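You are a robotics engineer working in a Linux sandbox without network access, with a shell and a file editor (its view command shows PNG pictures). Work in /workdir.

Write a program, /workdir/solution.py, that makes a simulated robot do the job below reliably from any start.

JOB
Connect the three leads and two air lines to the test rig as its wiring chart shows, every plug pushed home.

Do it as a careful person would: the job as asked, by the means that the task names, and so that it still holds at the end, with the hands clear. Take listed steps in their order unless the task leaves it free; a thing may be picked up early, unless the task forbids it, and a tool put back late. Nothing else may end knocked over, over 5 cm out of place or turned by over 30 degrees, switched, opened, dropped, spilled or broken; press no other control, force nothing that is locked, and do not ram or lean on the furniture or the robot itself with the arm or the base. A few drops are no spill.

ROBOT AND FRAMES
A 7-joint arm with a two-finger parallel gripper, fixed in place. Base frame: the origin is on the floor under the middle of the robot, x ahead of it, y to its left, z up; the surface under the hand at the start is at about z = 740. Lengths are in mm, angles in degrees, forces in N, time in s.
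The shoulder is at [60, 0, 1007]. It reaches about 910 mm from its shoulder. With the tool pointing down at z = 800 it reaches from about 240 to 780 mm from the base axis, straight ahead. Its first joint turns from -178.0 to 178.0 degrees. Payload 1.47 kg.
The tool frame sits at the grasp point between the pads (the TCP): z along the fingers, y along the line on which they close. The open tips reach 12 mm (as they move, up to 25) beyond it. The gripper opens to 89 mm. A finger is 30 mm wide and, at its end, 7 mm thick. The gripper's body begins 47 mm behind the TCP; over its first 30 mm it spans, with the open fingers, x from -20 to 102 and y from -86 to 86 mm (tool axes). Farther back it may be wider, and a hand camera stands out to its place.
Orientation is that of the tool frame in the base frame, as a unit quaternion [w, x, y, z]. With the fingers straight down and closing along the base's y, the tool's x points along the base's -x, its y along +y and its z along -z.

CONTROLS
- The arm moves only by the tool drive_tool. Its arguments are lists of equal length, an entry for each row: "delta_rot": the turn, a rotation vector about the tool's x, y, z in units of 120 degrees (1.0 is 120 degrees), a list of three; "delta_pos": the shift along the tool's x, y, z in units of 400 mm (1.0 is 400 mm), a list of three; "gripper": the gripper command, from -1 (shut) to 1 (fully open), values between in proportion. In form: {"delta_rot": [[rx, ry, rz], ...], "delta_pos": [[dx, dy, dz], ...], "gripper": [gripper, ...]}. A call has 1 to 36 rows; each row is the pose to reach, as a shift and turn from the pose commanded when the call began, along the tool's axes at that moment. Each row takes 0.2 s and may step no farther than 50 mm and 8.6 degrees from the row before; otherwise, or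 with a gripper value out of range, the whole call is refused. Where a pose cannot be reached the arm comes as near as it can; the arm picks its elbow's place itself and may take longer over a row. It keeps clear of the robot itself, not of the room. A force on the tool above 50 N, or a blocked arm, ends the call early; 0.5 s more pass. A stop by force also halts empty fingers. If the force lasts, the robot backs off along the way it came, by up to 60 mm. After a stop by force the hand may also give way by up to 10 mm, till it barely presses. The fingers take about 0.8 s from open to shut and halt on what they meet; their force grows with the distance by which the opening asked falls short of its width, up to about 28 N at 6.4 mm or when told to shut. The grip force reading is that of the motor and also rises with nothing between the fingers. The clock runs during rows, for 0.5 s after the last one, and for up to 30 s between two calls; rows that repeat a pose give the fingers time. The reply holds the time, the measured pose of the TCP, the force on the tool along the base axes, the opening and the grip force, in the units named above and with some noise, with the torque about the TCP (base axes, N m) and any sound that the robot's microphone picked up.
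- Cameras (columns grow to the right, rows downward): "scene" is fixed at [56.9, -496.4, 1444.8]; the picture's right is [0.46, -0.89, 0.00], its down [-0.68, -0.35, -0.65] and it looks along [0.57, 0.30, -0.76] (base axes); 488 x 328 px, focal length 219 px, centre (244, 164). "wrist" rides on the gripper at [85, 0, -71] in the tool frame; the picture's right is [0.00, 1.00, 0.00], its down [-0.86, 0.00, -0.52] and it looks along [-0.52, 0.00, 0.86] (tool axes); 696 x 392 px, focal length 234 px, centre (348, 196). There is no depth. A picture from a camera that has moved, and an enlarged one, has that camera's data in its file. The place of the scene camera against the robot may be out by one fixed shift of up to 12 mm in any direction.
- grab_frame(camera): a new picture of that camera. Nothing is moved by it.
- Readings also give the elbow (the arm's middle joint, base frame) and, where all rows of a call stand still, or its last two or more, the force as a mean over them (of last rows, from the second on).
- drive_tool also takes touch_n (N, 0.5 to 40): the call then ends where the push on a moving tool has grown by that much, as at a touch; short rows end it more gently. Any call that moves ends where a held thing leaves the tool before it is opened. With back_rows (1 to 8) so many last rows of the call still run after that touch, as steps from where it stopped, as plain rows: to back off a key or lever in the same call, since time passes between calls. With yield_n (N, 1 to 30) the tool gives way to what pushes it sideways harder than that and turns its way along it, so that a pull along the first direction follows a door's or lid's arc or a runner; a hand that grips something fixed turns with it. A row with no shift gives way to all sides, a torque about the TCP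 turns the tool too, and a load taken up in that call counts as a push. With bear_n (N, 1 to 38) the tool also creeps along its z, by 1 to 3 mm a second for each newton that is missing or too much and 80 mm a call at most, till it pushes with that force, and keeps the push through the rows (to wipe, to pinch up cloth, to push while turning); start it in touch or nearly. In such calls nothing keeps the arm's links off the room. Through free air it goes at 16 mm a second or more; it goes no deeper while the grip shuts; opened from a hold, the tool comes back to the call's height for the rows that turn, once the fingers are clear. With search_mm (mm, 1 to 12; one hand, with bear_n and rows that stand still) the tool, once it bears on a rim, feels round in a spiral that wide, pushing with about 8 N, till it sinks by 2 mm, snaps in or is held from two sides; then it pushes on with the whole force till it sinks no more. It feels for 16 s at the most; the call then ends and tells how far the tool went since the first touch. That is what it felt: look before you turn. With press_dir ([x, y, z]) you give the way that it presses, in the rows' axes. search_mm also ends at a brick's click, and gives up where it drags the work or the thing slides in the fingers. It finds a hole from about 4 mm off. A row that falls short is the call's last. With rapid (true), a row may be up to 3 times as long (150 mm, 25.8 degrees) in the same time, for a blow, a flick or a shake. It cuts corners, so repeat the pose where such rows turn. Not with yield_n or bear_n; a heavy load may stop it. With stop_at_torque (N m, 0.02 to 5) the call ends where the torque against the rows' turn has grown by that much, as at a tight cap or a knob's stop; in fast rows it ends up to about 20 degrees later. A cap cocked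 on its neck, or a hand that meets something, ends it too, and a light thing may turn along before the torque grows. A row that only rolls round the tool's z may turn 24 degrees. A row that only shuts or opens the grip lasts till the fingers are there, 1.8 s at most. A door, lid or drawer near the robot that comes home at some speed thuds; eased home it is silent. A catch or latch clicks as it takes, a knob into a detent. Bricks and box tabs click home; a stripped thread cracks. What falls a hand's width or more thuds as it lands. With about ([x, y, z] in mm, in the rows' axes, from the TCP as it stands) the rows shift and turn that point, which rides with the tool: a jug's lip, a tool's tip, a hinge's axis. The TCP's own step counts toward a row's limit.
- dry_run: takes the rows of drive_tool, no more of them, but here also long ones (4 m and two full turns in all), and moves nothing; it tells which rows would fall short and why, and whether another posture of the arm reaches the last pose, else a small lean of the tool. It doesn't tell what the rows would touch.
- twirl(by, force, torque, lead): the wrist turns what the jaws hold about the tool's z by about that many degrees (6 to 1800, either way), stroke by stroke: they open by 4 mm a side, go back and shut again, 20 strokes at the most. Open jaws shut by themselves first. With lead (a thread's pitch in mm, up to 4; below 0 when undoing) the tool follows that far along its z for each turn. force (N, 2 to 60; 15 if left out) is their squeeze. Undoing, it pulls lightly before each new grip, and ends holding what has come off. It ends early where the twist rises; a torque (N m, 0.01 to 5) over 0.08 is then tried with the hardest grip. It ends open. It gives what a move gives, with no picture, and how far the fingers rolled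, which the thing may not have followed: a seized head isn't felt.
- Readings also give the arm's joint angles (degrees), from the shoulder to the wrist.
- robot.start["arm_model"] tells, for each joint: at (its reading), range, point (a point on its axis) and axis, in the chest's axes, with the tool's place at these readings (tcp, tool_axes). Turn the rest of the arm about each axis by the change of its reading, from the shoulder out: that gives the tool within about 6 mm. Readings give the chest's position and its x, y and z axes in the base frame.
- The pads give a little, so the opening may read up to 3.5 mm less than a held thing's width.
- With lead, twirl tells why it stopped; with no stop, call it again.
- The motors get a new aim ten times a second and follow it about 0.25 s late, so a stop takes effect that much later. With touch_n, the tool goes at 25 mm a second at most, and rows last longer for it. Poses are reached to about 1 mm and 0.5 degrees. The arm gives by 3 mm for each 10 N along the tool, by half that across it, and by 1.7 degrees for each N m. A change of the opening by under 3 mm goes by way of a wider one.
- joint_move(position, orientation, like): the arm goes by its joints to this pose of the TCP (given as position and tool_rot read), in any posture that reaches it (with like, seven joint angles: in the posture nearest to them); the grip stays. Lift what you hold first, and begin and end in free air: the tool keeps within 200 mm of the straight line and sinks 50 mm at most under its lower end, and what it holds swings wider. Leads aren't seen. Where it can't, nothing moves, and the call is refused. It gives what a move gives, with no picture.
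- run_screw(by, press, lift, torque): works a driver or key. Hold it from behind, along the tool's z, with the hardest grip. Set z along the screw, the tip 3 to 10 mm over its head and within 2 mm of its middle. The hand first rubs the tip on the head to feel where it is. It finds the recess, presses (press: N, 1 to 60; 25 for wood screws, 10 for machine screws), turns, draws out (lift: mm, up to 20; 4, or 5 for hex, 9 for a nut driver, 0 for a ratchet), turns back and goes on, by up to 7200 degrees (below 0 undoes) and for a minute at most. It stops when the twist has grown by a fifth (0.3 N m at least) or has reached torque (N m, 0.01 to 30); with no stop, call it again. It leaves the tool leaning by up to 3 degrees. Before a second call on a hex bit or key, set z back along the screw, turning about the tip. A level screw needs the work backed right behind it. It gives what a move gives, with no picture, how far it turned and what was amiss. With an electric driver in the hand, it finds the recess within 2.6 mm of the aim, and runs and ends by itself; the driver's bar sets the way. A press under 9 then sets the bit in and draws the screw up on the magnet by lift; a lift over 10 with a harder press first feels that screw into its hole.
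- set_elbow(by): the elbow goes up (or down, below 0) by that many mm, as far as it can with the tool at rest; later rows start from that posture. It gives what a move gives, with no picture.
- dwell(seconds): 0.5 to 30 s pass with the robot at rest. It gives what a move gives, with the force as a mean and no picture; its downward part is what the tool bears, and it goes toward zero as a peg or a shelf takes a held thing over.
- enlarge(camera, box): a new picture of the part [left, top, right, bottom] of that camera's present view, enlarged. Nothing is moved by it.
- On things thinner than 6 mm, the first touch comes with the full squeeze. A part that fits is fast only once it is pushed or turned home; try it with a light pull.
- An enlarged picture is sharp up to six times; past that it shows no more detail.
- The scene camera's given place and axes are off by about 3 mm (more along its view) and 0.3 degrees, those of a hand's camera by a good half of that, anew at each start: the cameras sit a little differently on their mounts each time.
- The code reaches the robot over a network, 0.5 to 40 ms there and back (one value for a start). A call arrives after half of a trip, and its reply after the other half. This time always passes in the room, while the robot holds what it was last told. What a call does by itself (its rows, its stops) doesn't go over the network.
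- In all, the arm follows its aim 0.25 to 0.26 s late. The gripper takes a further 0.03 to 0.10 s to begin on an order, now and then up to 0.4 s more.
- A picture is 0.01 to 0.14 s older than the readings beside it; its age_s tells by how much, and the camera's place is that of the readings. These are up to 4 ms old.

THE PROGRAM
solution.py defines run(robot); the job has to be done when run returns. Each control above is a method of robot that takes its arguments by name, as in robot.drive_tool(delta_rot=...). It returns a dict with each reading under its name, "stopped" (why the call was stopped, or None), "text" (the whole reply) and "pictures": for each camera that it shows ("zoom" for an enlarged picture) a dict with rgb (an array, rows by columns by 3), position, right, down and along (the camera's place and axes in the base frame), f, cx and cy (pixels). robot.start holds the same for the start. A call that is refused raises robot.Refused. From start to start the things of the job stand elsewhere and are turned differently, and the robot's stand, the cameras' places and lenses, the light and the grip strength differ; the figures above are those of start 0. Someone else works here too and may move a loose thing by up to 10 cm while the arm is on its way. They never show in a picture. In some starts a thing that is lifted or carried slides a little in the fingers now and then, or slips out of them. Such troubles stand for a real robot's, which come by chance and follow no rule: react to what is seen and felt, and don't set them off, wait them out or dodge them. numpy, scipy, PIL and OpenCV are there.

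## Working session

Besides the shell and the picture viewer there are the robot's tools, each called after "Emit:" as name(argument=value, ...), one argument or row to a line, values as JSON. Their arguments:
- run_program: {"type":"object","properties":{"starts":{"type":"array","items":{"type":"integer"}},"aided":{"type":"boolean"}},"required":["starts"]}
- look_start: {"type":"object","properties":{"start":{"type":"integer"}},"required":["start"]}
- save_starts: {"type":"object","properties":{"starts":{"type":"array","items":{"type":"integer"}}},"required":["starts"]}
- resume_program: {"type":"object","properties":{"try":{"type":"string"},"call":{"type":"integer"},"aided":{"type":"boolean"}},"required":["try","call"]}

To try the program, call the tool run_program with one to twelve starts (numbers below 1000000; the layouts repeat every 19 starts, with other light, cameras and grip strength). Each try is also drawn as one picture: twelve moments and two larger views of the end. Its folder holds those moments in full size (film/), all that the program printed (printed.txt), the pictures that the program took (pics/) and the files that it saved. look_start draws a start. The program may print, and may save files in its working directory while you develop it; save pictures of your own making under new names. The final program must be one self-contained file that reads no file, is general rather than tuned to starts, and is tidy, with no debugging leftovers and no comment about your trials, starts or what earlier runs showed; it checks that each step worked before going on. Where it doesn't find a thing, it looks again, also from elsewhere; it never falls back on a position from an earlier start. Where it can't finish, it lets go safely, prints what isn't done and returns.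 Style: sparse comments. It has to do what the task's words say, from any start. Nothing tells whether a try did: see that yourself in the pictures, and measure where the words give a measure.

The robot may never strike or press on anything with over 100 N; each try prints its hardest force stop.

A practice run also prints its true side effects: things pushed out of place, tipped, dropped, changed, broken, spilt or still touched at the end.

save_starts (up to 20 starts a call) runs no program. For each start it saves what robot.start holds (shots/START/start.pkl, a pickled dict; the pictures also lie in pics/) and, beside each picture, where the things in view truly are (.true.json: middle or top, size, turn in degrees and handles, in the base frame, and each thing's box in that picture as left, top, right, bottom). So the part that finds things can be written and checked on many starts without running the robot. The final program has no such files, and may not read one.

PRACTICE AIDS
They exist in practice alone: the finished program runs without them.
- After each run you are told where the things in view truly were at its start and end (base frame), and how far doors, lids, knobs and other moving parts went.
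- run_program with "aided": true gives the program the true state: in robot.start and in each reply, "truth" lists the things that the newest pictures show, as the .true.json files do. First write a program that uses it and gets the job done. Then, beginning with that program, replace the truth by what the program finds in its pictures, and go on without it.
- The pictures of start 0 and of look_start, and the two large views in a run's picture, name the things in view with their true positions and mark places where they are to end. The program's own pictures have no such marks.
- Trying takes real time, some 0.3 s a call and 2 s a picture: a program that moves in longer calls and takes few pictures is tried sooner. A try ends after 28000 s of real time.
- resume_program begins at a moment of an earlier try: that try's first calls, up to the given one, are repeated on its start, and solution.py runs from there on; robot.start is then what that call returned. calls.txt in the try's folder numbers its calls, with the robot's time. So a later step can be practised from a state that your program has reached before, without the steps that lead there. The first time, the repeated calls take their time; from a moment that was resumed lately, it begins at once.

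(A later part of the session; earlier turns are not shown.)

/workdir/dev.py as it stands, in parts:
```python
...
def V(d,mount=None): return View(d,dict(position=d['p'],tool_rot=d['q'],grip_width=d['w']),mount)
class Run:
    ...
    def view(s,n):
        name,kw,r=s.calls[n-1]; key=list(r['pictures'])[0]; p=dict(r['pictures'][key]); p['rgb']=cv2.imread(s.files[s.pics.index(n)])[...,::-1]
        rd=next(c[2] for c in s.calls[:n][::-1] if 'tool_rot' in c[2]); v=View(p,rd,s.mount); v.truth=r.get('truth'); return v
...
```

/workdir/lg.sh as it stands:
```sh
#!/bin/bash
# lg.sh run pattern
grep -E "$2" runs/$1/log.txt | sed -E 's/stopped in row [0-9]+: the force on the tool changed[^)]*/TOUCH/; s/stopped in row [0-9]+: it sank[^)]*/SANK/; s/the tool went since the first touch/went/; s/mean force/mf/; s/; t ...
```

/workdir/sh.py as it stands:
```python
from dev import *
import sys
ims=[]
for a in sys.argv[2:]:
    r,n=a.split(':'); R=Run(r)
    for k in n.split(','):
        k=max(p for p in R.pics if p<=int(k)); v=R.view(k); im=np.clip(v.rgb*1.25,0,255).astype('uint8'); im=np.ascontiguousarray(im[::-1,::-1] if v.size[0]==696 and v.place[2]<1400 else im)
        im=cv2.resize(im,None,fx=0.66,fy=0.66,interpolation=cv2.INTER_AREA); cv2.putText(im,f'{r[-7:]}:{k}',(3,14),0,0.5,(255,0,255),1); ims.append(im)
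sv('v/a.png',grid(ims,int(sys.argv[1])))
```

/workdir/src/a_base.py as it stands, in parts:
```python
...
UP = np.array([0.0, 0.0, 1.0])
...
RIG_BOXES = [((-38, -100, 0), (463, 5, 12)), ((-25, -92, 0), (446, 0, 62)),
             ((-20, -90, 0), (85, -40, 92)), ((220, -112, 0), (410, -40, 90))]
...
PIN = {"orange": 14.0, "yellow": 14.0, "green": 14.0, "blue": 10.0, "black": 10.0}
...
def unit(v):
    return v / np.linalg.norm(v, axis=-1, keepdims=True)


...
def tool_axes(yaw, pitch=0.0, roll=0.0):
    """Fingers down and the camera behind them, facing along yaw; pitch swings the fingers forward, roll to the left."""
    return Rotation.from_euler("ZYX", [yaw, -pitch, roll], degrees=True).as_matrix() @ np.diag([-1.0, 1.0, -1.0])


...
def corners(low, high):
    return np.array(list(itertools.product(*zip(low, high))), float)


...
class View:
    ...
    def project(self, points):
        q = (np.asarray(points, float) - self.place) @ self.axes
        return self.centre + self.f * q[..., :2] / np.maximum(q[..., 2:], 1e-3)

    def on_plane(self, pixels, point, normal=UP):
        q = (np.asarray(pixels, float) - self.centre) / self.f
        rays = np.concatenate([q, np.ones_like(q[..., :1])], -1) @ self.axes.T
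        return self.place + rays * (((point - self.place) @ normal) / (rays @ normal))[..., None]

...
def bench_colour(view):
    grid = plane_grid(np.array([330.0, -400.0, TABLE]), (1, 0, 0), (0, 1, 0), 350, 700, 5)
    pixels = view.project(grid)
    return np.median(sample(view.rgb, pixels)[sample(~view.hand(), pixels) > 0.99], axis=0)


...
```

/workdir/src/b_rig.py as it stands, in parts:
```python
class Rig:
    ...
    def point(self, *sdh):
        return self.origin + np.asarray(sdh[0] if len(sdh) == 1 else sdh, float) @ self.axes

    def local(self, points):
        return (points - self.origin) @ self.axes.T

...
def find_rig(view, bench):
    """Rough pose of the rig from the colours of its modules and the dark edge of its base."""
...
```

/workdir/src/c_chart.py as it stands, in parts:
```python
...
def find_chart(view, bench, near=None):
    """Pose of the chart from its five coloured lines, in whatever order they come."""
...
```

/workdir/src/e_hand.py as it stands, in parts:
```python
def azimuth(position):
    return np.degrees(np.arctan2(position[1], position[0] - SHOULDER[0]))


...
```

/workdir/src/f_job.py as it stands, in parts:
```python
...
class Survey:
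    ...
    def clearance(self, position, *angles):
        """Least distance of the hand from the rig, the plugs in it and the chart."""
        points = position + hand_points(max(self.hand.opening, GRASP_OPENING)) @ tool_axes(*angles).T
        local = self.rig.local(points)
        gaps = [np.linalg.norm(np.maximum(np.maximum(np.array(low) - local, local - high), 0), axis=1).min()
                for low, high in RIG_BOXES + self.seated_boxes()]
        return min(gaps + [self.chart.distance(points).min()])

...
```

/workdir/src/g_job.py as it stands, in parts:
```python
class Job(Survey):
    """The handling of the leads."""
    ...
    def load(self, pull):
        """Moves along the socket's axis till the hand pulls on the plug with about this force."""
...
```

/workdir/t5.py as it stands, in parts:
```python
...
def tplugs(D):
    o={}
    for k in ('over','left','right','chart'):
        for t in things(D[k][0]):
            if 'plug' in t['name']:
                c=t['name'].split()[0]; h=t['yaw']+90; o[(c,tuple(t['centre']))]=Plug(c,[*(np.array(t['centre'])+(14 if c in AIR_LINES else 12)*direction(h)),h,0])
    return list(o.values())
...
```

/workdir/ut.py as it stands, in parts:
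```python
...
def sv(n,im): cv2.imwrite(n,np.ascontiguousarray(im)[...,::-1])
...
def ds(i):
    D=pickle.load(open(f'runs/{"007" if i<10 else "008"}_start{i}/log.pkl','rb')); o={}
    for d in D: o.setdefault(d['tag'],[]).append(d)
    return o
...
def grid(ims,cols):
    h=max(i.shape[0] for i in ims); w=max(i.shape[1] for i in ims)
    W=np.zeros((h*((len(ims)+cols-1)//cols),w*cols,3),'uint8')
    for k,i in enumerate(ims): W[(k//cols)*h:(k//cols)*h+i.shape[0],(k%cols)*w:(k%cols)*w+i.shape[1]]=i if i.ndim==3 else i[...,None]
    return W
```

Emit:
run_program(
  starts=[0,1,3,4,7,8,13,17],
  aided=true,
)

```text
start 0: the program ran to its end; ended at 987 s after 574 calls; force stops 0; side effects: none; picture: runs/013_start0/film.png
truly, at the start (base frame, mm): green lead middle [329.0, 105.0, 747.0]; green plug middle [350.0, 4.0, 747.0], turned -153.0 degrees; green plug middle [399.0, 29.0, 747.0], turned -153.0 degrees; yellow lead middle [374.0, 238.0, 743.0]; yellow plug middle [327.0, 145.0, 747.0], turned 169.0 degrees; yellow plug middle [381.0, 135.0, 747.0], turned 169.0 degrees; orange lead middle [607.0, 213.0, 743.0]; orange plug middle [583.0, 112.0, 747.0], turned -178.0 degrees; orange plug middle [638.0, 114.0, 747.0], turned -178.0 degrees; black air line middle [338.0, -529.0, 743.0]; black plug middle [359.0, -430.0, 747.0], turned -28.0 degrees; black plug middle [408.0, -455.0, 747.0], turned -27.0 degrees; blue air line middle [550.0, -509.0, 743.0]; blue plug middle [469.0, -446.0, 747.0], turned 37.0 degrees; blue plug middle [513.0, -414.0, 747.0], turned 37.0 degrees
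truly, at the end (base frame, mm): green lead middle [359.0, -74.0, 765.0]; green plug middle [446.0, 2.0, 776.0], turned -90.0 degrees; green plug middle [446.0, -131.0, 776.0], turned 91.0 degrees; yellow lead middle [360.0, -9.0, 765.0]; yellow plug middle [446.0, 61.0, 776.0], turned 87.0 degrees; yellow plug middle [446.0, -91.0, 776.0], turned -90.0 degrees; orange lead middle [351.0, -106.0, 765.0]; orange plug middle [446.0, -182.0, 776.0], turned -90.0 degrees; orange plug middle [446.0, -51.0, 776.0], turned -90.0 degrees; black air line middle [350.0, -315.0, 757.0]; black plug middle [444.0, -275.0, 776.0], turned -90.0 degrees; black plug middle [444.0, -364.0, 776.0], turned -90.0 degrees; blue air line middle [349.0, -278.0, 758.0]; blue plug middle [444.0, -235.0, 776.0], turned -90.0 degrees; blue plug middle [444.0, -324.0, 776.0], turned -90.0 degrees
Trying again: the plug did not go home
Trying again: the lead was held back
All ten plugs are home.

start 1: the program ran to its end; ended at 824 s after 500 calls; force stops 0; side effects: none; picture: runs/013_start1/film.png
truly, at the start (base frame, mm): green lead middle [454.0, 346.0, 744.0]; green plug middle [384.0, 270.0, 747.0], turned 153.0 degrees; green plug middle [432.0, 244.0, 747.0], turned 152.0 degrees; yellow lead middle [498.0, 410.0, 743.0]; yellow plug middle [499.0, 306.0, 747.0], turned -164.0 degrees; yellow plug middle [552.0, 322.0, 747.0], turned -164.0 degrees; orange lead middle [606.0, 352.0, 743.0]; orange plug middle [621.0, 249.0, 747.0], turned -156.0 degrees; orange plug middle [672.0, 271.0, 747.0], turned -156.0 degrees; black air line middle [337.0, -395.0, 743.0]; black plug middle [359.0, -296.0, 747.0], turned -28.0 degrees; black plug middle [408.0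, -322.0, 747.0], turned -28.0 degrees; blue air line middle [488.0, -373.0, 743.0]; blue plug middle [469.0, -273.0, 747.0], turned -5.0 degrees; blue plug middle [524.0, -278.0, 747.0], turned -5.0 degrees
truly, at the end (base frame, mm): green lead middle [409.0, 75.0, 765.0]; green plug middle [496.0, 152.0, 776.0], turned -90.0 degrees; green plug middle [496.0, 19.0, 776.0], turned 91.0 degrees; yellow lead middle [404.0, 140.0, 759.0]; yellow plug middle [496.0, 59.0, 776.0], turned -90.0 degrees; yellow plug middle [496.0, 211.0, 776.0], turned -90.0 degrees; orange lead middle [400.0, 40.0, 768.0]; orange plug middle [496.0, -32.0, 776.0], turned -90.0 degrees; orange plug middle [496.0, 99.0, 776.0], turned -90.0 degrees; black air line middle [399.0, -160.0, 762.0]; black plug middle [494.0, -125.0, 776.0], turned -90.0 degrees; black plug middle [493.0, -214.0, 775.0], turned -88.0 degrees; blue air line middle [407.0, -134.0, 761.0]; blue plug middle [494.0, -174.0, 776.0], turned -94.0 degrees; blue plug middle [494.0, -85.0, 776.0], turned -90.0 degrees
All ten plugs are home.

start 3: the program ran to its end; ended at 887 s after 513 calls; force stops 0; side effects: none; picture: runs/013_start3/film.png
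truly, at the start (base frame, mm): green lead middle [446.0, 307.0, 752.0]; green plug middle [394.0, 232.0, 747.0], turned 143.0 degrees; green plug middle [438.0, 199.0, 747.0], turned 144.0 degrees; yellow lead middle [416.0, 416.0, 743.0]; yellow plug middle [432.0, 313.0, 747.0], turned -156.0 degrees; yellow plug middle [482.0, 335.0, 747.0], turned -156.0 degrees; orange lead middle [629.0, 352.0, 743.0]; orange plug middle [609.0, 251.0, 747.0], turned -176.0 degrees; orange plug middle [664.0, 255.0, 747.0], turned -176.0 degrees; black air line middle [357.0, -295.0, 743.0]; black plug middle [306.0, -207.0, 747.0], turned 15.0 degrees; black plug middle [359.0, -193.0, 747.0], turned 15.0 degrees; blue air line middle [573.0, -416.0, 743.0]; blue plug middle [589.0, -315.0, 747.0], turned -25.0 degrees; blue plug middle [639.0, -338.0, 747.0], turned -25.0 degrees
truly, at the end (base frame, mm): green lead middle [356.0, 66.0, 759.0]; green plug middle [446.0, 19.0, 776.0], turned -90.0 degrees; green plug middle [446.0, 152.0, 776.0], turned -90.0 degrees; yellow lead middle [357.0, 141.0, 762.0]; yellow plug middle [446.0, 211.0, 775.0], turned 89.0 degrees; yellow plug middle [446.0, 59.0, 776.0], turned -90.0 degrees; orange lead middle [351.0, 34.0, 759.0]; orange plug middle [446.0, -32.0, 775.0], turned -90.0 degrees; orange plug middle [446.0, 99.0, 776.0], turned -90.0 degrees; black air line middle [356.0, -180.0, 766.0]; black plug middle [444.0, -214.0, 776.0], turned 90.0 degrees; black plug middle [444.0, -125.0, 776.0], turned -90.0 degrees; blue air line middle [349.0, -132.0, 773.0]; blue plug middle [444.0, -174.0, 776.0], turned 90.0 degrees; blue plug middle [444.0, -85.0, 776.0], turned -90.0 degrees
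All ten plugs are home.

start 4: the program ran to its end; ended at 855 s after 512 calls; force stops 0; side effects: none; picture: runs/013_start4/film.png
truly, at the start (base frame, mm): green lead middle [435.0, 359.0, 743.0]; green plug middle [404.0, 259.0, 747.0], turned 179.0 degrees; green plug middle [459.0, 258.0, 747.0], turned 179.0 degrees; yellow lead middle [535.0, 435.0, 743.0]; yellow plug middle [512.0, 333.0, 747.0], turned -177.0 degrees; yellow plug middle [567.0, 336.0, 747.0], turned -177.0 degrees; orange lead middle [641.0, 378.0, 743.0]; orange plug middle [646.0, 274.0, 747.0], turned -161.0 degrees; orange plug middle [698.0, 292.0, 747.0], turned -161.0 degrees; black air line middle [455.0, -360.0, 745.0]; black plug middle [384.0, -286.0, 747.0], turned 28.0 degrees; black plug middle [433.0, -262.0, 747.0], turned 28.0 degrees; blue air line middle [488.0, -301.0, 743.0]; blue plug middle [486.0, -199.0, 747.0], turned -15.0 degrees; blue plug middle [540.0, -213.0, 747.0], turned -15.0 degrees; wiring chart middle [759.0, -45.0, 873.0], turned -94.0 degrees
truly, at the end (base frame, mm): green lead middle [407.0, 127.0, 765.0]; green plug middle [496.0, 202.0, 776.0], turned -90.0 degrees; green plug middle [496.0, 69.0, 776.0], turned 91.0 degrees; yellow lead middle [408.0, 191.0, 765.0]; yellow plug middle [496.0, 261.0, 776.0], turned 90.0 degrees; yellow plug middle [496.0, 109.0, 776.0], turned -90.0 degrees; orange lead middle [401.0, 94.0, 768.0]; orange plug middle [496.0, 18.0, 776.0], turned -90.0 degrees; orange plug middle [496.0, 149.0, 776.0], turned -90.0 degrees; black air line middle [399.0, -110.0, 764.0]; black plug middle [494.0, -75.0, 776.0], turned -90.0 degrees; black plug middle [494.0, -164.0, 776.0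], turned -91.0 degrees; blue air line middle [407.0, -84.0, 761.0]; blue plug middle [494.0, -124.0, 776.0], turned -89.0 degrees; blue plug middle [494.0, -35.0, 776.0], turned -90.0 degrees; wiring chart middle [759.0, -45.0, 873.0], turned -94.0 degrees
All ten plugs are home.

start 7: the program ran to its end; ended at 967 s after 570 calls; force stops 0; side effects: none; picture: runs/013_start7/film.png
truly, at the start (base frame, mm): green lead middle [370.0, 324.0, 743.0]; green plug middle [326.0, 230.0, 747.0], turned 170.0 degrees; green plug middle [380.0, 221.0, 747.0], turned 170.0 degrees; yellow lead middle [400.0, 230.0, 743.0]; yellow plug middle [359.0, 131.0, 747.0], turned -164.0 degrees; yellow plug middle [411.0, 146.0, 747.0], turned -164.0 degrees; orange lead middle [615.0, 291.0, 743.0]; orange plug middle [575.0, 196.0, 747.0], turned 173.0 degrees; orange plug middle [629.0, 189.0, 747.0], turned 173.0 degrees; black air line middle [359.0, -323.0, 743.0]; black plug middle [329.0, -226.0, 747.0], turned 1.0 degrees; black plug middle [384.0, -225.0, 747.0], turned 1.0 degrees; blue air line middle [459.0, -454.0, 743.0]; blue plug middle [415.0, -362.0, 747.0], turned 10.0 degrees; blue plug middle [470.0, -353.0, 747.0], turned 10.0 degrees
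truly, at the end (base frame, mm): green lead middle [351.0, 42.0, 759.0]; green plug middle [446.0, -31.0, 776.0], turned -90.0 degrees; green plug middle [446.0, 102.0, 776.0], turned -90.0 degrees; yellow lead middle [362.0, 90.0, 757.0]; yellow plug middle [446.0, 161.0, 776.0], turned -90.0 degrees; yellow plug middle [446.0, 9.0, 776.0], turned 90.0 degrees; orange lead middle [352.0, -14.0, 758.0]; orange plug middle [446.0, -82.0, 776.0], turned -90.0 degrees; orange plug middle [446.0, 49.0, 776.0], turned -90.0 degrees; black air line middle [350.0, -213.0, 758.0]; black plug middle [444.0, -175.0, 776.0], turned -90.0 degrees; black plug middle [444.0, -264.0, 776.0], turned -91.0 degrees; blue air line middle [351.0, -185.0, 767.0]; blue plug middle [444.0, -224.0, 776.0], turned 92.0 degrees; blue plug middle [444.0, -135.0, 776.0], turned -90.0 degrees
Trying again: the plug did not go home
All ten plugs are home.

start 8: the program ran to its end; ended at 962 s after 587 calls; force stops 0; side effects: none; picture: runs/013_start8/film.png
truly, at the start (base frame, mm): green lead middle [310.0, 304.0, 743.0]; green plug middle [347.0, 206.0, 747.0], turned -144.0 degrees; green plug middle [391.0, 239.0, 747.0], turned -144.0 degrees; yellow lead middle [588.0, 229.0, 743.0]; yellow plug middle [578.0, 165.0, 747.0], turned 148.0 degrees; yellow plug middle [624.0, 137.0, 747.0], turned 148.0 degrees; orange lead middle [623.0, 378.0, 743.0]; orange plug middle [582.0, 283.0, 747.0], turned 172.0 degrees; orange plug middle [636.0, 276.0, 747.0], turned 172.0 degrees; black air line middle [443.0, -340.0, 743.0]; black plug middle [368.0, -274.0, 747.0], turned 36.0 degrees; black plug middle [413.0, -242.0, 747.0], turned 36.0 degrees;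 blue air line middle [530.0, -438.0, 743.0]; blue plug middle [495.0, -342.0, 747.0], turned 5.0 degrees; blue plug middle [550.0, -338.0, 747.0], turned 5.0 degrees
truly, at the end (base frame, mm): green lead middle [352.0, 27.0, 761.0]; green plug middle [446.0, -31.0, 776.0], turned -90.0 degrees; green plug middle [446.0, 102.0, 776.0], turned 92.0 degrees; yellow lead middle [362.0, 80.0, 757.0]; yellow plug middle [446.0, 161.0, 776.0], turned 90.0 degrees; yellow plug middle [446.0, 9.0, 776.0], turned -90.0 degrees; orange lead middle [351.0, -16.0, 763.0]; orange plug middle [446.0, -82.0, 776.0], turned -90.0 degrees; orange plug middle [446.0, 49.0, 776.0], turned -90.0 degrees; black air line middle [349.0, -213.0, 760.0]; black plug middle [444.0, -175.0, 776.0], turned -90.0 degrees; black plug middle [444.0, -263.0, 776.0], turned -90.0 degrees; blue air line middle [349.0, -183.0, 764.0]; blue plug middle [443.0, -224.0, 775.0], turned 90.0 degrees; blue plug middle [444.0, -135.0, 776.0], turned -90.0 degrees
Trying again: the arm did not get there
Trying again: the arm did not get there
Trying again: the arm did not get there
Trying again: the arm did not get there
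Trying again: the arm did not get there
Trying again: the arm did not get there
Trying again: the arm did not get there
Trying again: the arm did not get there
Trying again: the arm did not get there
Trying again: the arm did not get there
Trying again: the arm did not get there
Trying again: the arm did not get there
All ten plugs are home.

start 13: the program ran to its end; ended at 940 s after 550 calls; force stops 0; side effects: none; picture: runs/013_start13/film.png
truly, at the start (base frame, mm): green lead middle [460.0, 299.0, 744.0]; green plug middle [388.0, 223.0, 747.0], turned 152.0 degrees; green plug middle [438.0, 197.0, 747.0], turned 153.0 degrees; yellow lead middle [516.0, 297.0, 744.0]; yellow plug middle [490.0, 196.0, 747.0], turned -180.0 degrees; yellow plug middle [544.0, 197.0, 747.0], turned -179.0 degrees; orange lead middle [668.0, 340.0, 743.0]; orange plug middle [624.0, 246.0, 747.0], turned 170.0 degrees; orange plug middle [678.0, 237.0, 747.0], turned 170.0 degrees; black air line middle [531.0, -488.0, 743.0]; black plug middle [493.0, -394.0, 747.0], turned 6.0 degrees; black plug middle [548.0, -388.0, 747.0], turned 6.0 degrees; blue air line middle [614.0, -527.0, 743.0]; blue plug middle [633.0, -427.0, 747.0], turned -26.0 degrees; blue plug middle [683.0, -451.0, 747.0], turned -26.0 degrees
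truly, at the end (base frame, mm): green lead middle [456.0, -15.0, 768.0]; green plug middle [546.0, -81.0, 776.0], turned 86.0 degrees; green plug middle [546.0, 52.0, 776.0], turned 90.0 degrees; yellow lead middle [455.0, 38.0, 758.0]; yellow plug middle [546.0, -41.0, 776.0], turned -90.0 degrees; yellow plug middle [546.0, 111.0, 776.0], turned -90.0 degrees; orange lead middle [455.0, -71.0, 767.0]; orange plug middle [546.0, -1.0, 776.0], turned -90.0 degrees; orange plug middle [546.0, -132.0, 776.0], turned 93.0 degrees; black air line middle [455.0, -280.0, 766.0]; black plug middle [544.0, -314.0, 776.0], turned 91.0 degrees; black plug middle [544.0, -225.0, 776.0], turned -90.0 degrees; blue air line middle [449.0, -226.0, 760.0]; blue plug middle [544.0, -185.0, 776.0], turned -90.0 degrees; blue plug middle [544.0, -274.0, 776.0], turned -90.0 degrees
Trying again: the plug did not go home
Trying again: the fingers met something on the way down
All ten plugs are home.

start 17: the program ran to its end; ended at 35 s after 13 calls; force stops 0; side effects: none; picture: runs/013_start17/film.png
truly, at the start (base frame, mm): green lead middle [364.0, 418.0, 743.0]; green plug middle [337.0, 317.0, 747.0], turned -179.0 degrees; green plug middle [393.0, 318.0, 747.0], turned -180.0 degrees; yellow lead middle [357.0, 307.0, 743.0]; yellow plug middle [341.0, 205.0, 747.0], turned -173.0 degrees; yellow plug middle [396.0, 211.0, 747.0], turned -173.0 degrees; orange lead middle [473.0, 370.0, 743.0]; orange plug middle [476.0, 266.0, 747.0], turned -163.0 degrees; orange plug middle [529.0, 282.0, 747.0], turned -163.0 degrees; blue air line middle [604.0, -397.0, 743.0]; blue plug middle [620.0, -296.0, 747.0], turned 7.0 degrees
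truly, at the end (base frame, mm): green lead middle [364.0, 418.0, 743.0]; green plug middle [337.0, 317.0, 747.0], turned -179.0 degrees; green plug middle [393.0, 318.0, 747.0], turned -180.0 degrees; yellow lead middle [357.0, 307.0, 743.0]; yellow plug middle [341.0, 205.0, 747.0], turned -173.0 degrees; yellow plug middle [396.0, 211.0, 747.0], turned -173.0 degrees; orange lead middle [473.0, 370.0, 743.0]; orange plug middle [476.0, 266.0, 747.0], turned -163.0 degrees; orange plug middle [529.0, 282.0, 747.0], turned -163.0 degrees; black air line middle [439.0, -415.0, 743.0]; blue air line middle [604.0, -397.0, 743.0]; blue plug middle [565.0, -302.0, 747.0], turned 7.0 degrees; blue plug middle [620.0, -296.0, 747.0], turned 7.0 degrees; wiring chart middle [703.0, 7.0, 873.0], turned -96.0 degrees
Stopped: the arm did not get there
Not connected: BEAM, GAUGE, HUB 1, HUB 2, HUB 3, PROBE, VALVE A, VALVE B, PUSHER OUT, PUSHER IN
```

```bash
cd /workdir; for s in 17 8; do echo == $s; ./lg.sh 013_start$s 'TROUBLE|!!|^ *[0-9]+ lead|cross|relay' 260 | head -14; done; for s in 0 1 3 4 7 13; do echo == $s; ./lg.sh 013_start$s 'TROUBLE|!!|cross|relay' 200 | head -14; done
```

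```text
== 17
 2 !! drive_tool (300.70 381.50 1032.20) (175.30 -81.40 -54.80 105.30 -70.00 120.60 -175.30) (OOR: row 9 (row 9: joint 1, 7 at its end; short by 2.0 mm and 8.0 degrees))
 13 !! drive_tool (414.90 36.50 1145.40) (-23.90 -54.50 21.40 140.10 20.20 57.60 175.10) (OOR: row 1 (row 1: the arm would meet the robot's body; short by 17.0 mm and 0.0 degrees))
== 8
 2 !! drive_tool (417.40 196.50 1057.90) (171.80 -102.40 -25.30 106.40 -83.80 155.40 -175.20) (OOR: row 6 (row 6: joint 7 at its end; short by 0.0 mm and 4.0 degrees))
 31 cross orange yellow 0.00 0.00
 31 lead green {'orange': np.float64(258.1428200567281), 'yellow': np.float64(220.90157401417932), 'green': np.float64(51.60099278243926)}
124 cross orange yellow 0.00 0.00
124 lead yellow {'orange': np.float64(258.1428200567281), 'yellow': np.float64(220.90157401417932)}
182 !! drive_tool (435.70 9.90 797.80) (-0.90 2.00 2.60 146.40 -1.60 33.60 -176.30) (OOR: row 1 (row 1: joint 7 at its end; short by 21.0 mm and 0.0 degrees))
184 !! drive_tool (435.70 9.80 798.60) (-0.90 1.80 2.60 146.40 -1.60 33.70 -176.40) (OOR: row 1 (row 1: joint 7 at its end; short by 14.0 mm and 0.0 degrees))
184 TROUBLE the arm did not get there 23.70 (OOR: row 1 (row 1: joint 7 at its end; short by 14.0 mm and 0.0 degrees))
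186 !! drive_tool (435.70 9.80 798.60) (-0.90 1.80 2.60 146.40 -1.60 33.80 -176.40) (OOR: row 1 (row 1: joint 7 at its end; short by 20.0 mm and 0.0 degrees))
187 !! drive_tool (435.70 9.80 798.60) (-0.90 1.80 2.60 146.40 -1.60 33.80 -176.40) (OOR: row 1 (row 1: joint 7 at its end; short by 16.0 mm and 0.0 degrees))
187 TROUBLE the arm did not get there 23.70 (OOR: row 1 (row 1: joint 7 at its end; short by 16.0 mm and 0.0 degrees))
189 !! drive_tool (435.70 9.80 798.60) (-0.90 1.80 2.60 146.40 -1.60 33.80 -176.40) (OOR: row 1 (row 1: joint 7 at its end; short by 21.0 mm and 0.0 degrees))
190 !! drive_tool (435.70 9.80 798.60) (-0.90 1.80 2.60 146.40 -1.60 33.80 -176.40) (OOR: row 1 (row 1: joint 7 at its end; short by 16.0 mm and 0.0 degrees))
190 TROUBLE the arm did not get there 23.70 (OOR: row 1 (row 1: joint 7 at its end; short by 16.0 mm and 0.0 degrees))
== 0
 25 cross yellow green 6.00 39.50
311 cross blue black 8.75 1.50
437 !! drive_tool (416.50 -275.70 794.40) (-15.40 14.30 -22.10 132.10 9.10 35.20 135.90) (heard: pop)
437 TROUBLE the plug did not go home 14.00 (heard: pop)
513 !! drive_tool (379.40 -368.30 853.90) (-115.20 97.10 107.90 115.50 -89.00 109.10 -175.40) (OOR: row 18 (row 18: joint 7 at its end; short by 4.0 mm and 4.0 degrees))
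513 TROUBLE the lead was held back 13.60 (OOR: row 18 (row 18: joint 7 at its end; short by 4.0 mm and 4.0 degrees))
515 !! drive_tool (374.40 -368.00 854.50) (-116.10 97.10 107.90 116.30 -88.70 109.00 -175.10) (OOR: row 1 (row 1: joint 7 at its end; short by 17.0 mm and 0.0 degrees))
516 !! drive_tool (372.80 -368.20 846.70) (-116.70 97.10 106.70 116.60 -88.90 108.20 -175.30) (OOR: row 1 (row 1: joint 7 at its end; short by 6.0 mm and 0.0 degrees))
517 !! drive_tool (372.90 -368.30 846.80) (-116.70 97.10 106.80 116.60 -88.90 108.10 -175.30) (heard: thud)
== 1
 26 cross yellow green 19.75 9.50
315 cross blue black 10.00 1.00
== 3
 2 !! drive_tool (425.20 186.00 1030.50) (166.30 -105.90 -28.90 110.80 -84.50 152.20 -175.30) (OOR: row 6 (row 6: joint 7 at its end; short by 1.0 mm and 7.0 degrees))
 31 cross yellow green 7.75 102.25
== 4
299 cross blue black 23.25 18.50
== 7
 2 !! drive_tool (299.50 208.40 1006.40) (175.20 -113.40 -26.80 127.20 -66.40 153.40 -175.40) (OOR: row 11 (row 11: joint 1, 7 at its end; short by 3.0 mm and 7.0 degrees))
 30 cross yellow green 0.00 0.00
114 !! drive_tool (411.00 10.70 794.80) (81.70 -16.70 -84.20 152.00 -31.10 33.40 -156.00) (heard: pop)
114 TROUBLE the plug did not go home 13.80 (heard: pop)
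== 13
 26 cross yellow green 19.25 10.50
113 !! drive_tool (514.80 -39.90 795.80) (103.70 -47.80 -103.90 126.20 -58.60 57.70 -144.90) (heard: pop)
113 TROUBLE the plug did not go home 13.60 (heard: pop)
173 TROUBLE the fingers met something on the way down 23.30 (TOUCH)
```

```bash
cd /workdir && for a in 0:425:437 7:100:114 13:100:113 8:168:182; do IFS=: read s x y <<<$a; echo == $s; awk -v x=$x -v y=$y '$1>=x && $1<=y' runs/013_start$s/log.txt | sed -E 's/stopped in row [0-9]+: //; s/the tool went since the first touch/went/; s/mean force/mf/; s/; the commanded pose is now the measured one//; s/ +/ /g' | cut -c1-220; done; python - <<'E'
import pickle
C=pickle.load(open('/workdir/runs/013_start8/calls.pkl','rb'))
for k in list(range(160,184))+list(range(214,224)):
    n,kw,r=C[k]
    if 'position' in r: print(k+1,n,[a for a in kw if a not in('delta_pos','delta_rot','gripper')],r['position'],r['joint angles'],'short' in r['text'])
E
```

```text
== 0
427 held 0.32 [ 0.8 -0.5 -1.2] [-0.6 0.2] 0.90 (TRUE [ 0.9 -0.1 0.3] 0.11 90) 14.00
429 push 4.46 [ 1.2 -0.6 0.5] (the force on the tool changed by as much as was asked; the commanded pose now lies on the row's line, as far along as the tool got)
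430 press 0.00 () -0.41 [-15.7 2.7 7.4] (mf: [-12.44, 3.12, 6.5] heard: snap)
436 pull 1.10 -0.44 snap (mf: [2.46, 0.81, -0.68])
437 !! drive_tool (416.50 -275.70 794.40) (-15.40 14.30 -22.10 132.10 9.10 35.20 135.90) (heard: pop)
437 TROUBLE the plug did not go home 14.00 (heard: pop)
== 7
100 held -1.31 [1.3 0.3 0. ] [-1. -1.8] 0.93 (TRUE [ 0.3 -0.5 0.5] 180.00 91) 13.80
103 push 6.41 [ 2.9 -2.6 -2. ] (the force on the tool changed by as much as was asked; the commanded pose now lies on the row's line, as far along as the tool got)
104 press 0.00 () 1.25 [-14.8 -4.5 9.1] (mf: [-13.51, -3.47, 8.22] heard: snap)
113 pull 0.20 2.82 snap (mf: [1.27, -2.92, -1.58])
114 !! drive_tool (411.00 10.70 794.80) (81.70 -16.70 -84.20 152.00 -31.10 33.40 -156.00) (heard: pop)
114 TROUBLE the plug did not go home 13.80 (heard: pop)
== 13
103 push 4.68 [ 2.3 0.6 -1.1] (the force on the tool changed by as much as was asked; the commanded pose now lies on the row's line, as far along as the tool got)
104 press 0.00 () 0.21 [-15.6 -1.7 7.3] (mf: [-13.15, -1.99, 5.62] heard: snap)
112 pull 1.40 0.18 snap (mf: [1.9, -2.53, -2.95])
113 !! drive_tool (514.80 -39.90 795.80) (103.70 -47.80 -103.90 126.20 -58.60 57.70 -144.90) (heard: pop)
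113 TROUBLE the plug did not go home 13.60 (heard: pop)
== 8
171 pull 2.30 2.50 snap (mf: [2.71, 1.46, -4.1])
182 !! drive_tool (435.70 9.90 797.80) (-0.90 2.00 2.60 146.40 -1.60 33.60 -176.30) (out of reach, approached as far as the arm can: row 1 (row 1: joint 7 at its end (1 is at the shoulder); short by 21.0 mm and 0.0 degre
161 drive_tool ['bear_n', 'press_dir', 'search_mm'] [435.5, 10.0, 798.6] [-0.8, 1.8, 2.6, 146.5, -1.6, 33.6, -176.4] False
162 drive_tool ['bear_n', 'press_dir'] [436.0, 10.0, 798.1] [-0.8, 2.6, 2.6, 145.3, -1.6, 35.0, -176.3] False
163 dwell ['seconds'] [436.1, 10.0, 798.1] [-0.8, 2.7, 2.6, 145.3, -1.6, 35.0, -176.3] False
164 drive_tool [] [435.6, 10.0, 797.7] [-0.9, 2.1, 2.6, 146.3, -1.6, 33.8, -176.3] False
165 dwell ['seconds'] [435.6, 10.0, 797.7] [-0.9, 2.1, 2.6, 146.3, -1.6, 33.8, -176.4] False
166 drive_tool [] [435.5, 10.0, 797.6] [-0.9, 2.0, 2.6, 146.4, -1.6, 33.6, -176.3] False
167 dwell ['seconds'] [435.5, 10.0, 797.6] [-0.9, 2.0, 2.6, 146.4, -1.6, 33.5, -176.3] False
168 drive_tool [] [435.5, 10.0, 797.7] [-0.9, 2.0, 2.6, 146.3, -1.6, 33.7, -176.3] False
169 dwell ['seconds'] [435.5, 10.0, 797.7] [-0.9, 2.0, 2.6, 146.3, -1.6, 33.7, -176.3] False
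170 drive_tool [] [435.5, 9.9, 797.7] [-0.9, 2.0, 2.6, 146.4, -1.5, 33.6, -176.6] False
171 dwell ['seconds'] [435.5, 9.9, 797.7] [-0.9, 2.0, 2.6, 146.4, -1.5, 33.6, -176.6] False
172 dwell ['seconds'] [435.5, 9.9, 797.7] [-0.9, 2.0, 2.6, 146.4, -1.5, 33.6, -176.6] False
173 drive_tool [] [435.5, 10.0, 797.7] [-0.9, 2.0, 2.6, 146.4, -1.6, 33.6, -176.4] False
174 dwell ['seconds'] [435.5, 10.0, 797.7] [-0.9, 2.0, 2.6, 146.3, -1.6, 33.7, -176.4] False
175 drive_tool [] [435.6, 10.0, 797.8] [-0.9, 2.1, 2.6, 146.2, -1.6, 33.9, -176.4] False
176 dwell ['seconds'] [435.6, 10.0, 797.8] [-0.9, 2.1, 2.6, 146.2, -1.5, 33.9, -176.4] False
177 drive_tool [] [435.6, 10.0, 797.8] [-0.9, 2.1, 2.6, 146.2, -1.5, 33.9, -176.4] False
178 dwell ['seconds'] [435.6, 10.0, 797.8] [-0.9, 2.1, 2.6, 146.2, -1.5, 33.9, -176.4] False
179 drive_tool [] [435.5, 10.0, 797.7] [-0.9, 2.0, 2.6, 146.4, -1.6, 33.6, -176.4] False
180 dwell ['seconds'] [435.5, 10.0, 797.7] [-0.9, 2.0, 2.6, 146.4, -1.6, 33.5, -176.3] False
181 drive_tool [] [435.7, 9.9, 797.8] [-0.9, 2.0, 2.6, 146.4, -1.6, 33.6, -176.3] False
182 drive_tool ['touch_n'] [435.7, 9.9, 797.8] [-0.9, 2.0, 2.6, 146.4, -1.6, 33.6, -176.3] True
184 drive_tool [] [435.7, 9.8, 798.6] [-0.9, 1.8, 2.6, 146.4, -1.6, 33.7, -176.4] True
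215 drive_tool [] [436.5, 11.6, 808.0] [-0.7, 0.5, 2.8, 145.9, -1.4, 35.6, -176.3] False
216 drive_tool ['touch_n'] [436.5, 11.6, 808.0] [-0.7, 0.5, 2.8, 145.9, -1.4, 35.6, -176.3] True
217 drive_tool [] [436.5, 11.6, 808.0] [-0.7, 0.5, 2.8, 145.9, -1.4, 35.6, -176.3] True
218 drive_tool [] [436.5, 11.6, 808.0] [-0.7, 0.5, 2.8, 145.9, -1.4, 35.6, -176.3] False
219 drive_tool ['touch_n'] [436.5, 11.6, 808.0] [-0.7, 0.5, 2.8, 145.9, -1.4, 35.6, -176.3] True
220 drive_tool [] [436.0, 13.5, 860.6] [30.3, -8.0, -27.9, 143.4, -6.3, 45.8, -172.3] False
221 drive_tool [] [390.2, -2.0, 957.0] [15.5, -27.5, -14.8, 143.8, -6.4, 63.4, -84.3] False
222 drive_tool [] [344.4, -13.6, 1053.7] [-5.5, -38.5, 2.0, 136.1, 1.2, 82.4, -4.2] False
224 drive_tool [] [344.5, 10.6, 1054.8] [-4.3, -38.7, 4.7, 135.9, 2.8, 82.6, -1.1] False
```

```bash
cd /workdir
cat > kin.py <<'E'
from dev import *
M=pickle.load(open('shots/9/start.pkl','rb'))['arm_model']
at,pt,ax,rg=(np.array(M[k],float) for k in ('at','point','axis','range')); pt=pt+[0,0,1007]
def fk(q):
    R=np.eye(3); t=np.zeros(3); el=None
    for k in range(7):
        Q=Rotation.from_rotvec(ax[k]/np.linalg.norm(ax[k])*(q[k]-at[k]),degrees=True).as_matrix()
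        if k==3: el=R@pt[3]+t
        t=t+R@(pt[k]-Q@pt[k]); R=R@Q
    return R@(np.array(M['tcp'])+[0,0,1007])+t, R@np.array(M['tool_axes']).T, el
def ik(p,yaw,q,j7):
    A=tool_axes(yaw)
    def f(x):
        a,b,_=fk([*x,j7]); return np.r_[(a-p)/5,Rotation.from_matrix(A.T@b).as_rotvec(degrees=True)]
    r=least_squares(f,q[:6]); return np.r_[r.x,j7],r.cost
if __name__=='__main__':
  for p in ([409,-364,795],[437,-364,795],[409,-264,795],[509,-314,795],[409,211,795],[459,261,795],[420,10,795],[520,10,795]):
    p=np.array(p,float); az=azimuth(p); sg=1 if az>0 else -1
    q=np.array([az,25,0,120,0,45,sg*180+az]); q,c=ik(p,0,q+[0,0,1,0,0,0,0],sg*180+az); out=[]
    q[0]-=sg*0; 
    for j7 in np.arange(abs(180*sg+az)-1,150,-1.):
        q,c=ik(p,0,q,sg*j7)
        if c>1e-3: out.append(('FAIL',round(j7))); break
        if round(j7) in (175,165,155): out.append((round(j7),q[:6].round().astype(int).tolist(),fk(q)[2].round().astype(int).tolist()))
    print(p,round(az),out)
E
python kin.py
```

```text
[ 409. -364.  795.] -46 [('FAIL', 179)]
[ 437. -364.  795.] -44 [('FAIL', 178)]
[ 409. -264.  795.] -37 [(175, [-113, 49, 79, 130, -61, 58], [19, -229, 1192]), ('FAIL', 165)]
[ 509. -314.  795.] -35 [(175, [-94, 67, 79, 104, -70, 74], [91, -278, 1110]), ('FAIL', 171)]
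[409. 211. 795.] 31 [(175, [110, 35, -78, 138, 50, 46], [47, 182, 1242]), (165, [114, 55, -85, 136, 67, 63], [9, 243, 1171]), ('FAIL', 158)]
[459. 261. 795.] 33 [(175, [100, 47, -72, 122, 56, 56], [70, 229, 1197]), (165, [105, 82, -91, 120, 83, 87], [35, 294, 1048]), ('FAIL', 164)]
[420.  10. 795.] 2 [(175, [-76, -5, 79, 151, 10, 30], [106, 27, 1300]), (165, [-83, -12, 88, 151, 23, 32], [105, 65, 1294]), (155, [-85, -21, 90, 149, 37, 36], [103, 109, 1281])]
[520.  10. 795.] 1 [(175, [20, 15, -18, 130, 8, 35], [183, 27, 1277]), (165, [44, 20, -43, 130, 22, 38], [182, 69, 1270]), (155, [59, 28, -59, 128, 36, 42], [181, 116, 1253])]
```

```bash
cd /workdir && cat > m3.py <<'E'
from dev import *
R=Run('013_start1'); ims=[]
for n in R.pics[3:9]:
    v=R.view(n); im=np.ascontiguousarray(np.clip(v.rgb*1.3,0,255).astype('uint8'))
    for lo,hi in RIG_BOXES[2:]:
        c=corners(lo,hi); P=v.project(R.rig.point(c))
        for i,j in itertools.combinations(range(8),2):
            if (c[i]!=c[j]).sum()==1 and c[i][2]>0 and c[j][2]>0: cv2.line(im,tuple(P[i].astype(int)),tuple(P[j].astype(int)),(255,0,255),1)
    ims.append(im[::-1,::-1]); print(n,R.rig.local(v.place))
sv('v/a.png',grid(ims[1:5],2))
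E
python m3.py
```

```text
9 [111.03 133.   439.15]
11 [410.55 126.98 173.25]
13 [261.45 128.15 176.15]
15 [216.94 183.68 229.14]
17 [163.21 122.87 174.95]
19 [162.61 122.49 169.97]
```

View /workdir/v/a.png

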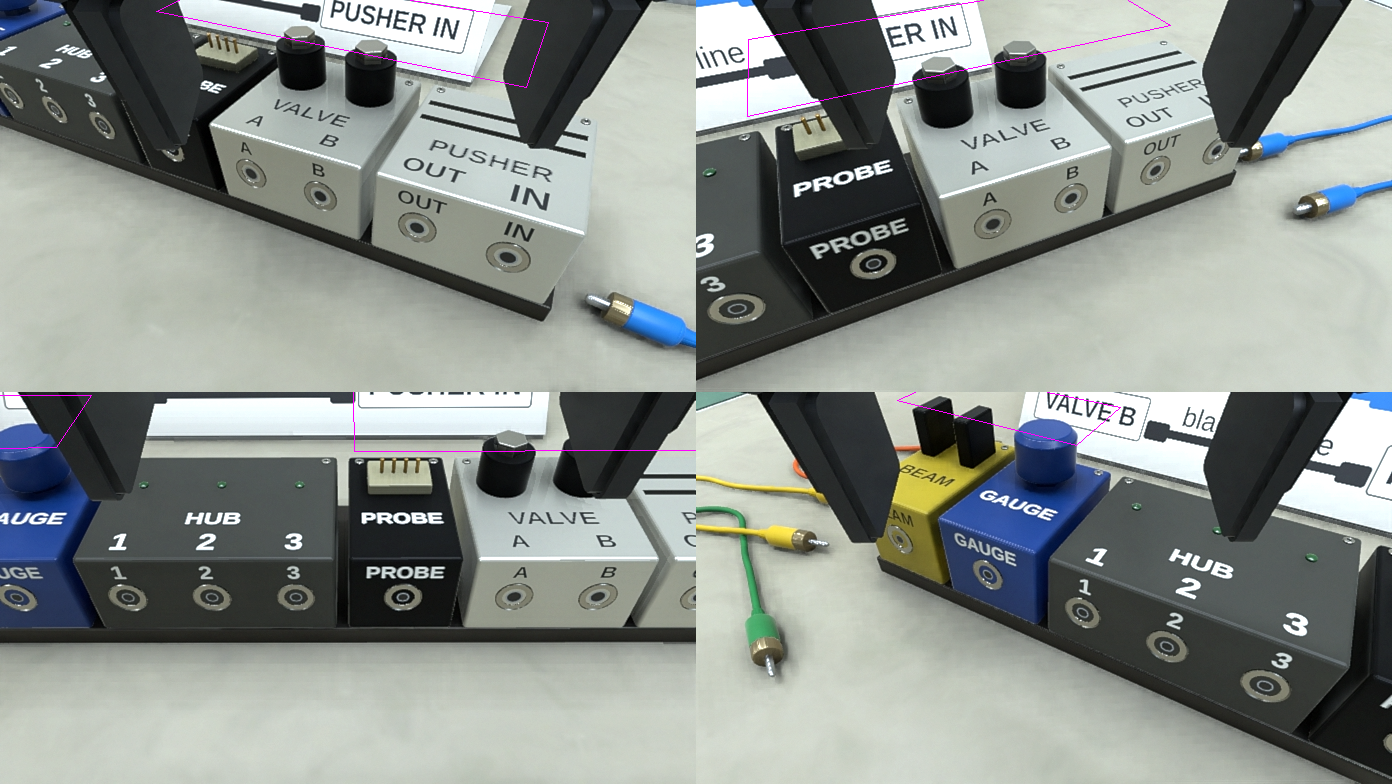

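```bash
cd /workdir && cat > m4.py <<'E'
from dev import *
R=Run('013_start1')
def tri(obs):
    A=np.zeros((3,3));b=np.zeros(3)
    for n,u,v_ in obs:
        v=R.view(n); d=unit(v.on_plane(np.array([696-u,392-v_.__float__()]),np.array([0,0,700.]))-v.place); M=np.eye(3)-np.outer(d,d);A+=M;b+=M@v.place
    return R.rig.local(np.linalg.solve(A,b))
print('valveB',tri([(11,371,47),(13,323,47)]),'valveA',tri([(11,299,34),(13,243,64),(15,511,46)]))
print('gauge',tri([(15,30,44),(17,350,40)]))
v=R.view(17)
for u,w in ((284,18),(237,9)):
    for s in (-12,-10,10,12): print(s,R.rig.local(v.on_plane(np.array([696-u,392-w]),R.rig.point(s,0,0),R.rig.axes[0])),end=' ')
    print()
print(R.rig.local(v.on_plane(np.array([696-279,392-74]),R.rig.point(0,0,62))))
E
python m4.py
cat > t10.py <<'E'
from t5 import *
n=0
for i in range(19):
    D=ds(i); T=tplugs(D); v0=V(D['over'][0]); b=bench_colour(v0); rig=find_rig(v0,b); rig=Rig(round((rig.origin[0]-7-458)/50)*50+458,rig.origin[1]+5,0)
    j=Job.__new__(Job); j.rig=rig; j.chart=find_chart(V(D['chart'][0]),b); j.seated=set(); j.hand=type('H',(),dict(opening=24.))
    s=''
    for c in PIN:
        o=[]
        for t in T:
            if t.colour!=c: continue
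            o.append(max(j.clearance(t.front-21*t.axis+21*UP,t.heading+180,p,r) for p,r in ((0,0),(-6,0),(-4,4),(-4,-4),(0,6),(0,-6))))
        s+=f' {c[:3]} {max(o):.0f}'
    print(i,s)
E
python t10.py
```

```text
valveB [335.84 -58.43  85.55] valveA [296.04 -58.3   85.39]
gauge [ 43.94 -87.45  70.83]
-12 [-12.   -97.92  69.94] -10 [-10.   -95.4   71.14] 10 [ 10.   -70.19  83.13] 12 [ 12.   -67.67  84.33] 
-12 [-12.   -57.69  87.83] -10 [-10.   -55.63  88.83] 10 [ 10.   -35.02  98.77] 12 [ 12.   -32.96  99.77] 
[ 19.15 -48.74  62.  ]
0  ora 44 yel 94 gre 35 blu 20 bla 28
1  ora 5 yel 5 gre 81 blu 15 bla 69
2  ora 8 yel 22 gre 24 blu 45 bla 108
3  ora 15 yel 16 gre 13 blu 46 bla 100
4  ora 31 yel 0 gre 58 blu 0 bla 112
5  ora 29 yel 0 gre 97 blu 15 bla 35
6  ora 23 yel 22 gre 85 blu 0 bla 96
7  ora 25 yel 38 gre 91 blu 24 bla 82
8  ora 32 yel 0 gre 31 blu 0 bla 39
9  ora 10 yel 12 gre 77 blu 21 bla 113
10  ora 49 yel 40 gre 105 blu 29 bla 120
11  ora 43 yel 0 gre 65 blu 21 bla 50
12  ora 27 yel 0 gre 124 blu 58 bla 112
13  ora 21 yel 30 gre 142 blu 42 bla 32
14  ora 0 yel 31 gre 105 blu 23 bla 22
15  ora 29 yel 20 gre 27 blu 36 bla 20
16  ora 9 yel 18 gre 70 blu 28 bla 35
17  ora 0 yel 64 gre 77 blu 14 bla 52
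18  ora 15 yel 26 gre 88 blu 27 bla 110
```

```bash
cd /workdir && python sh.py 3 013_start1:26,315 013_start13:26 013_start4:299 013_start0:25 013_start1:499
```

```text
(no output)
```

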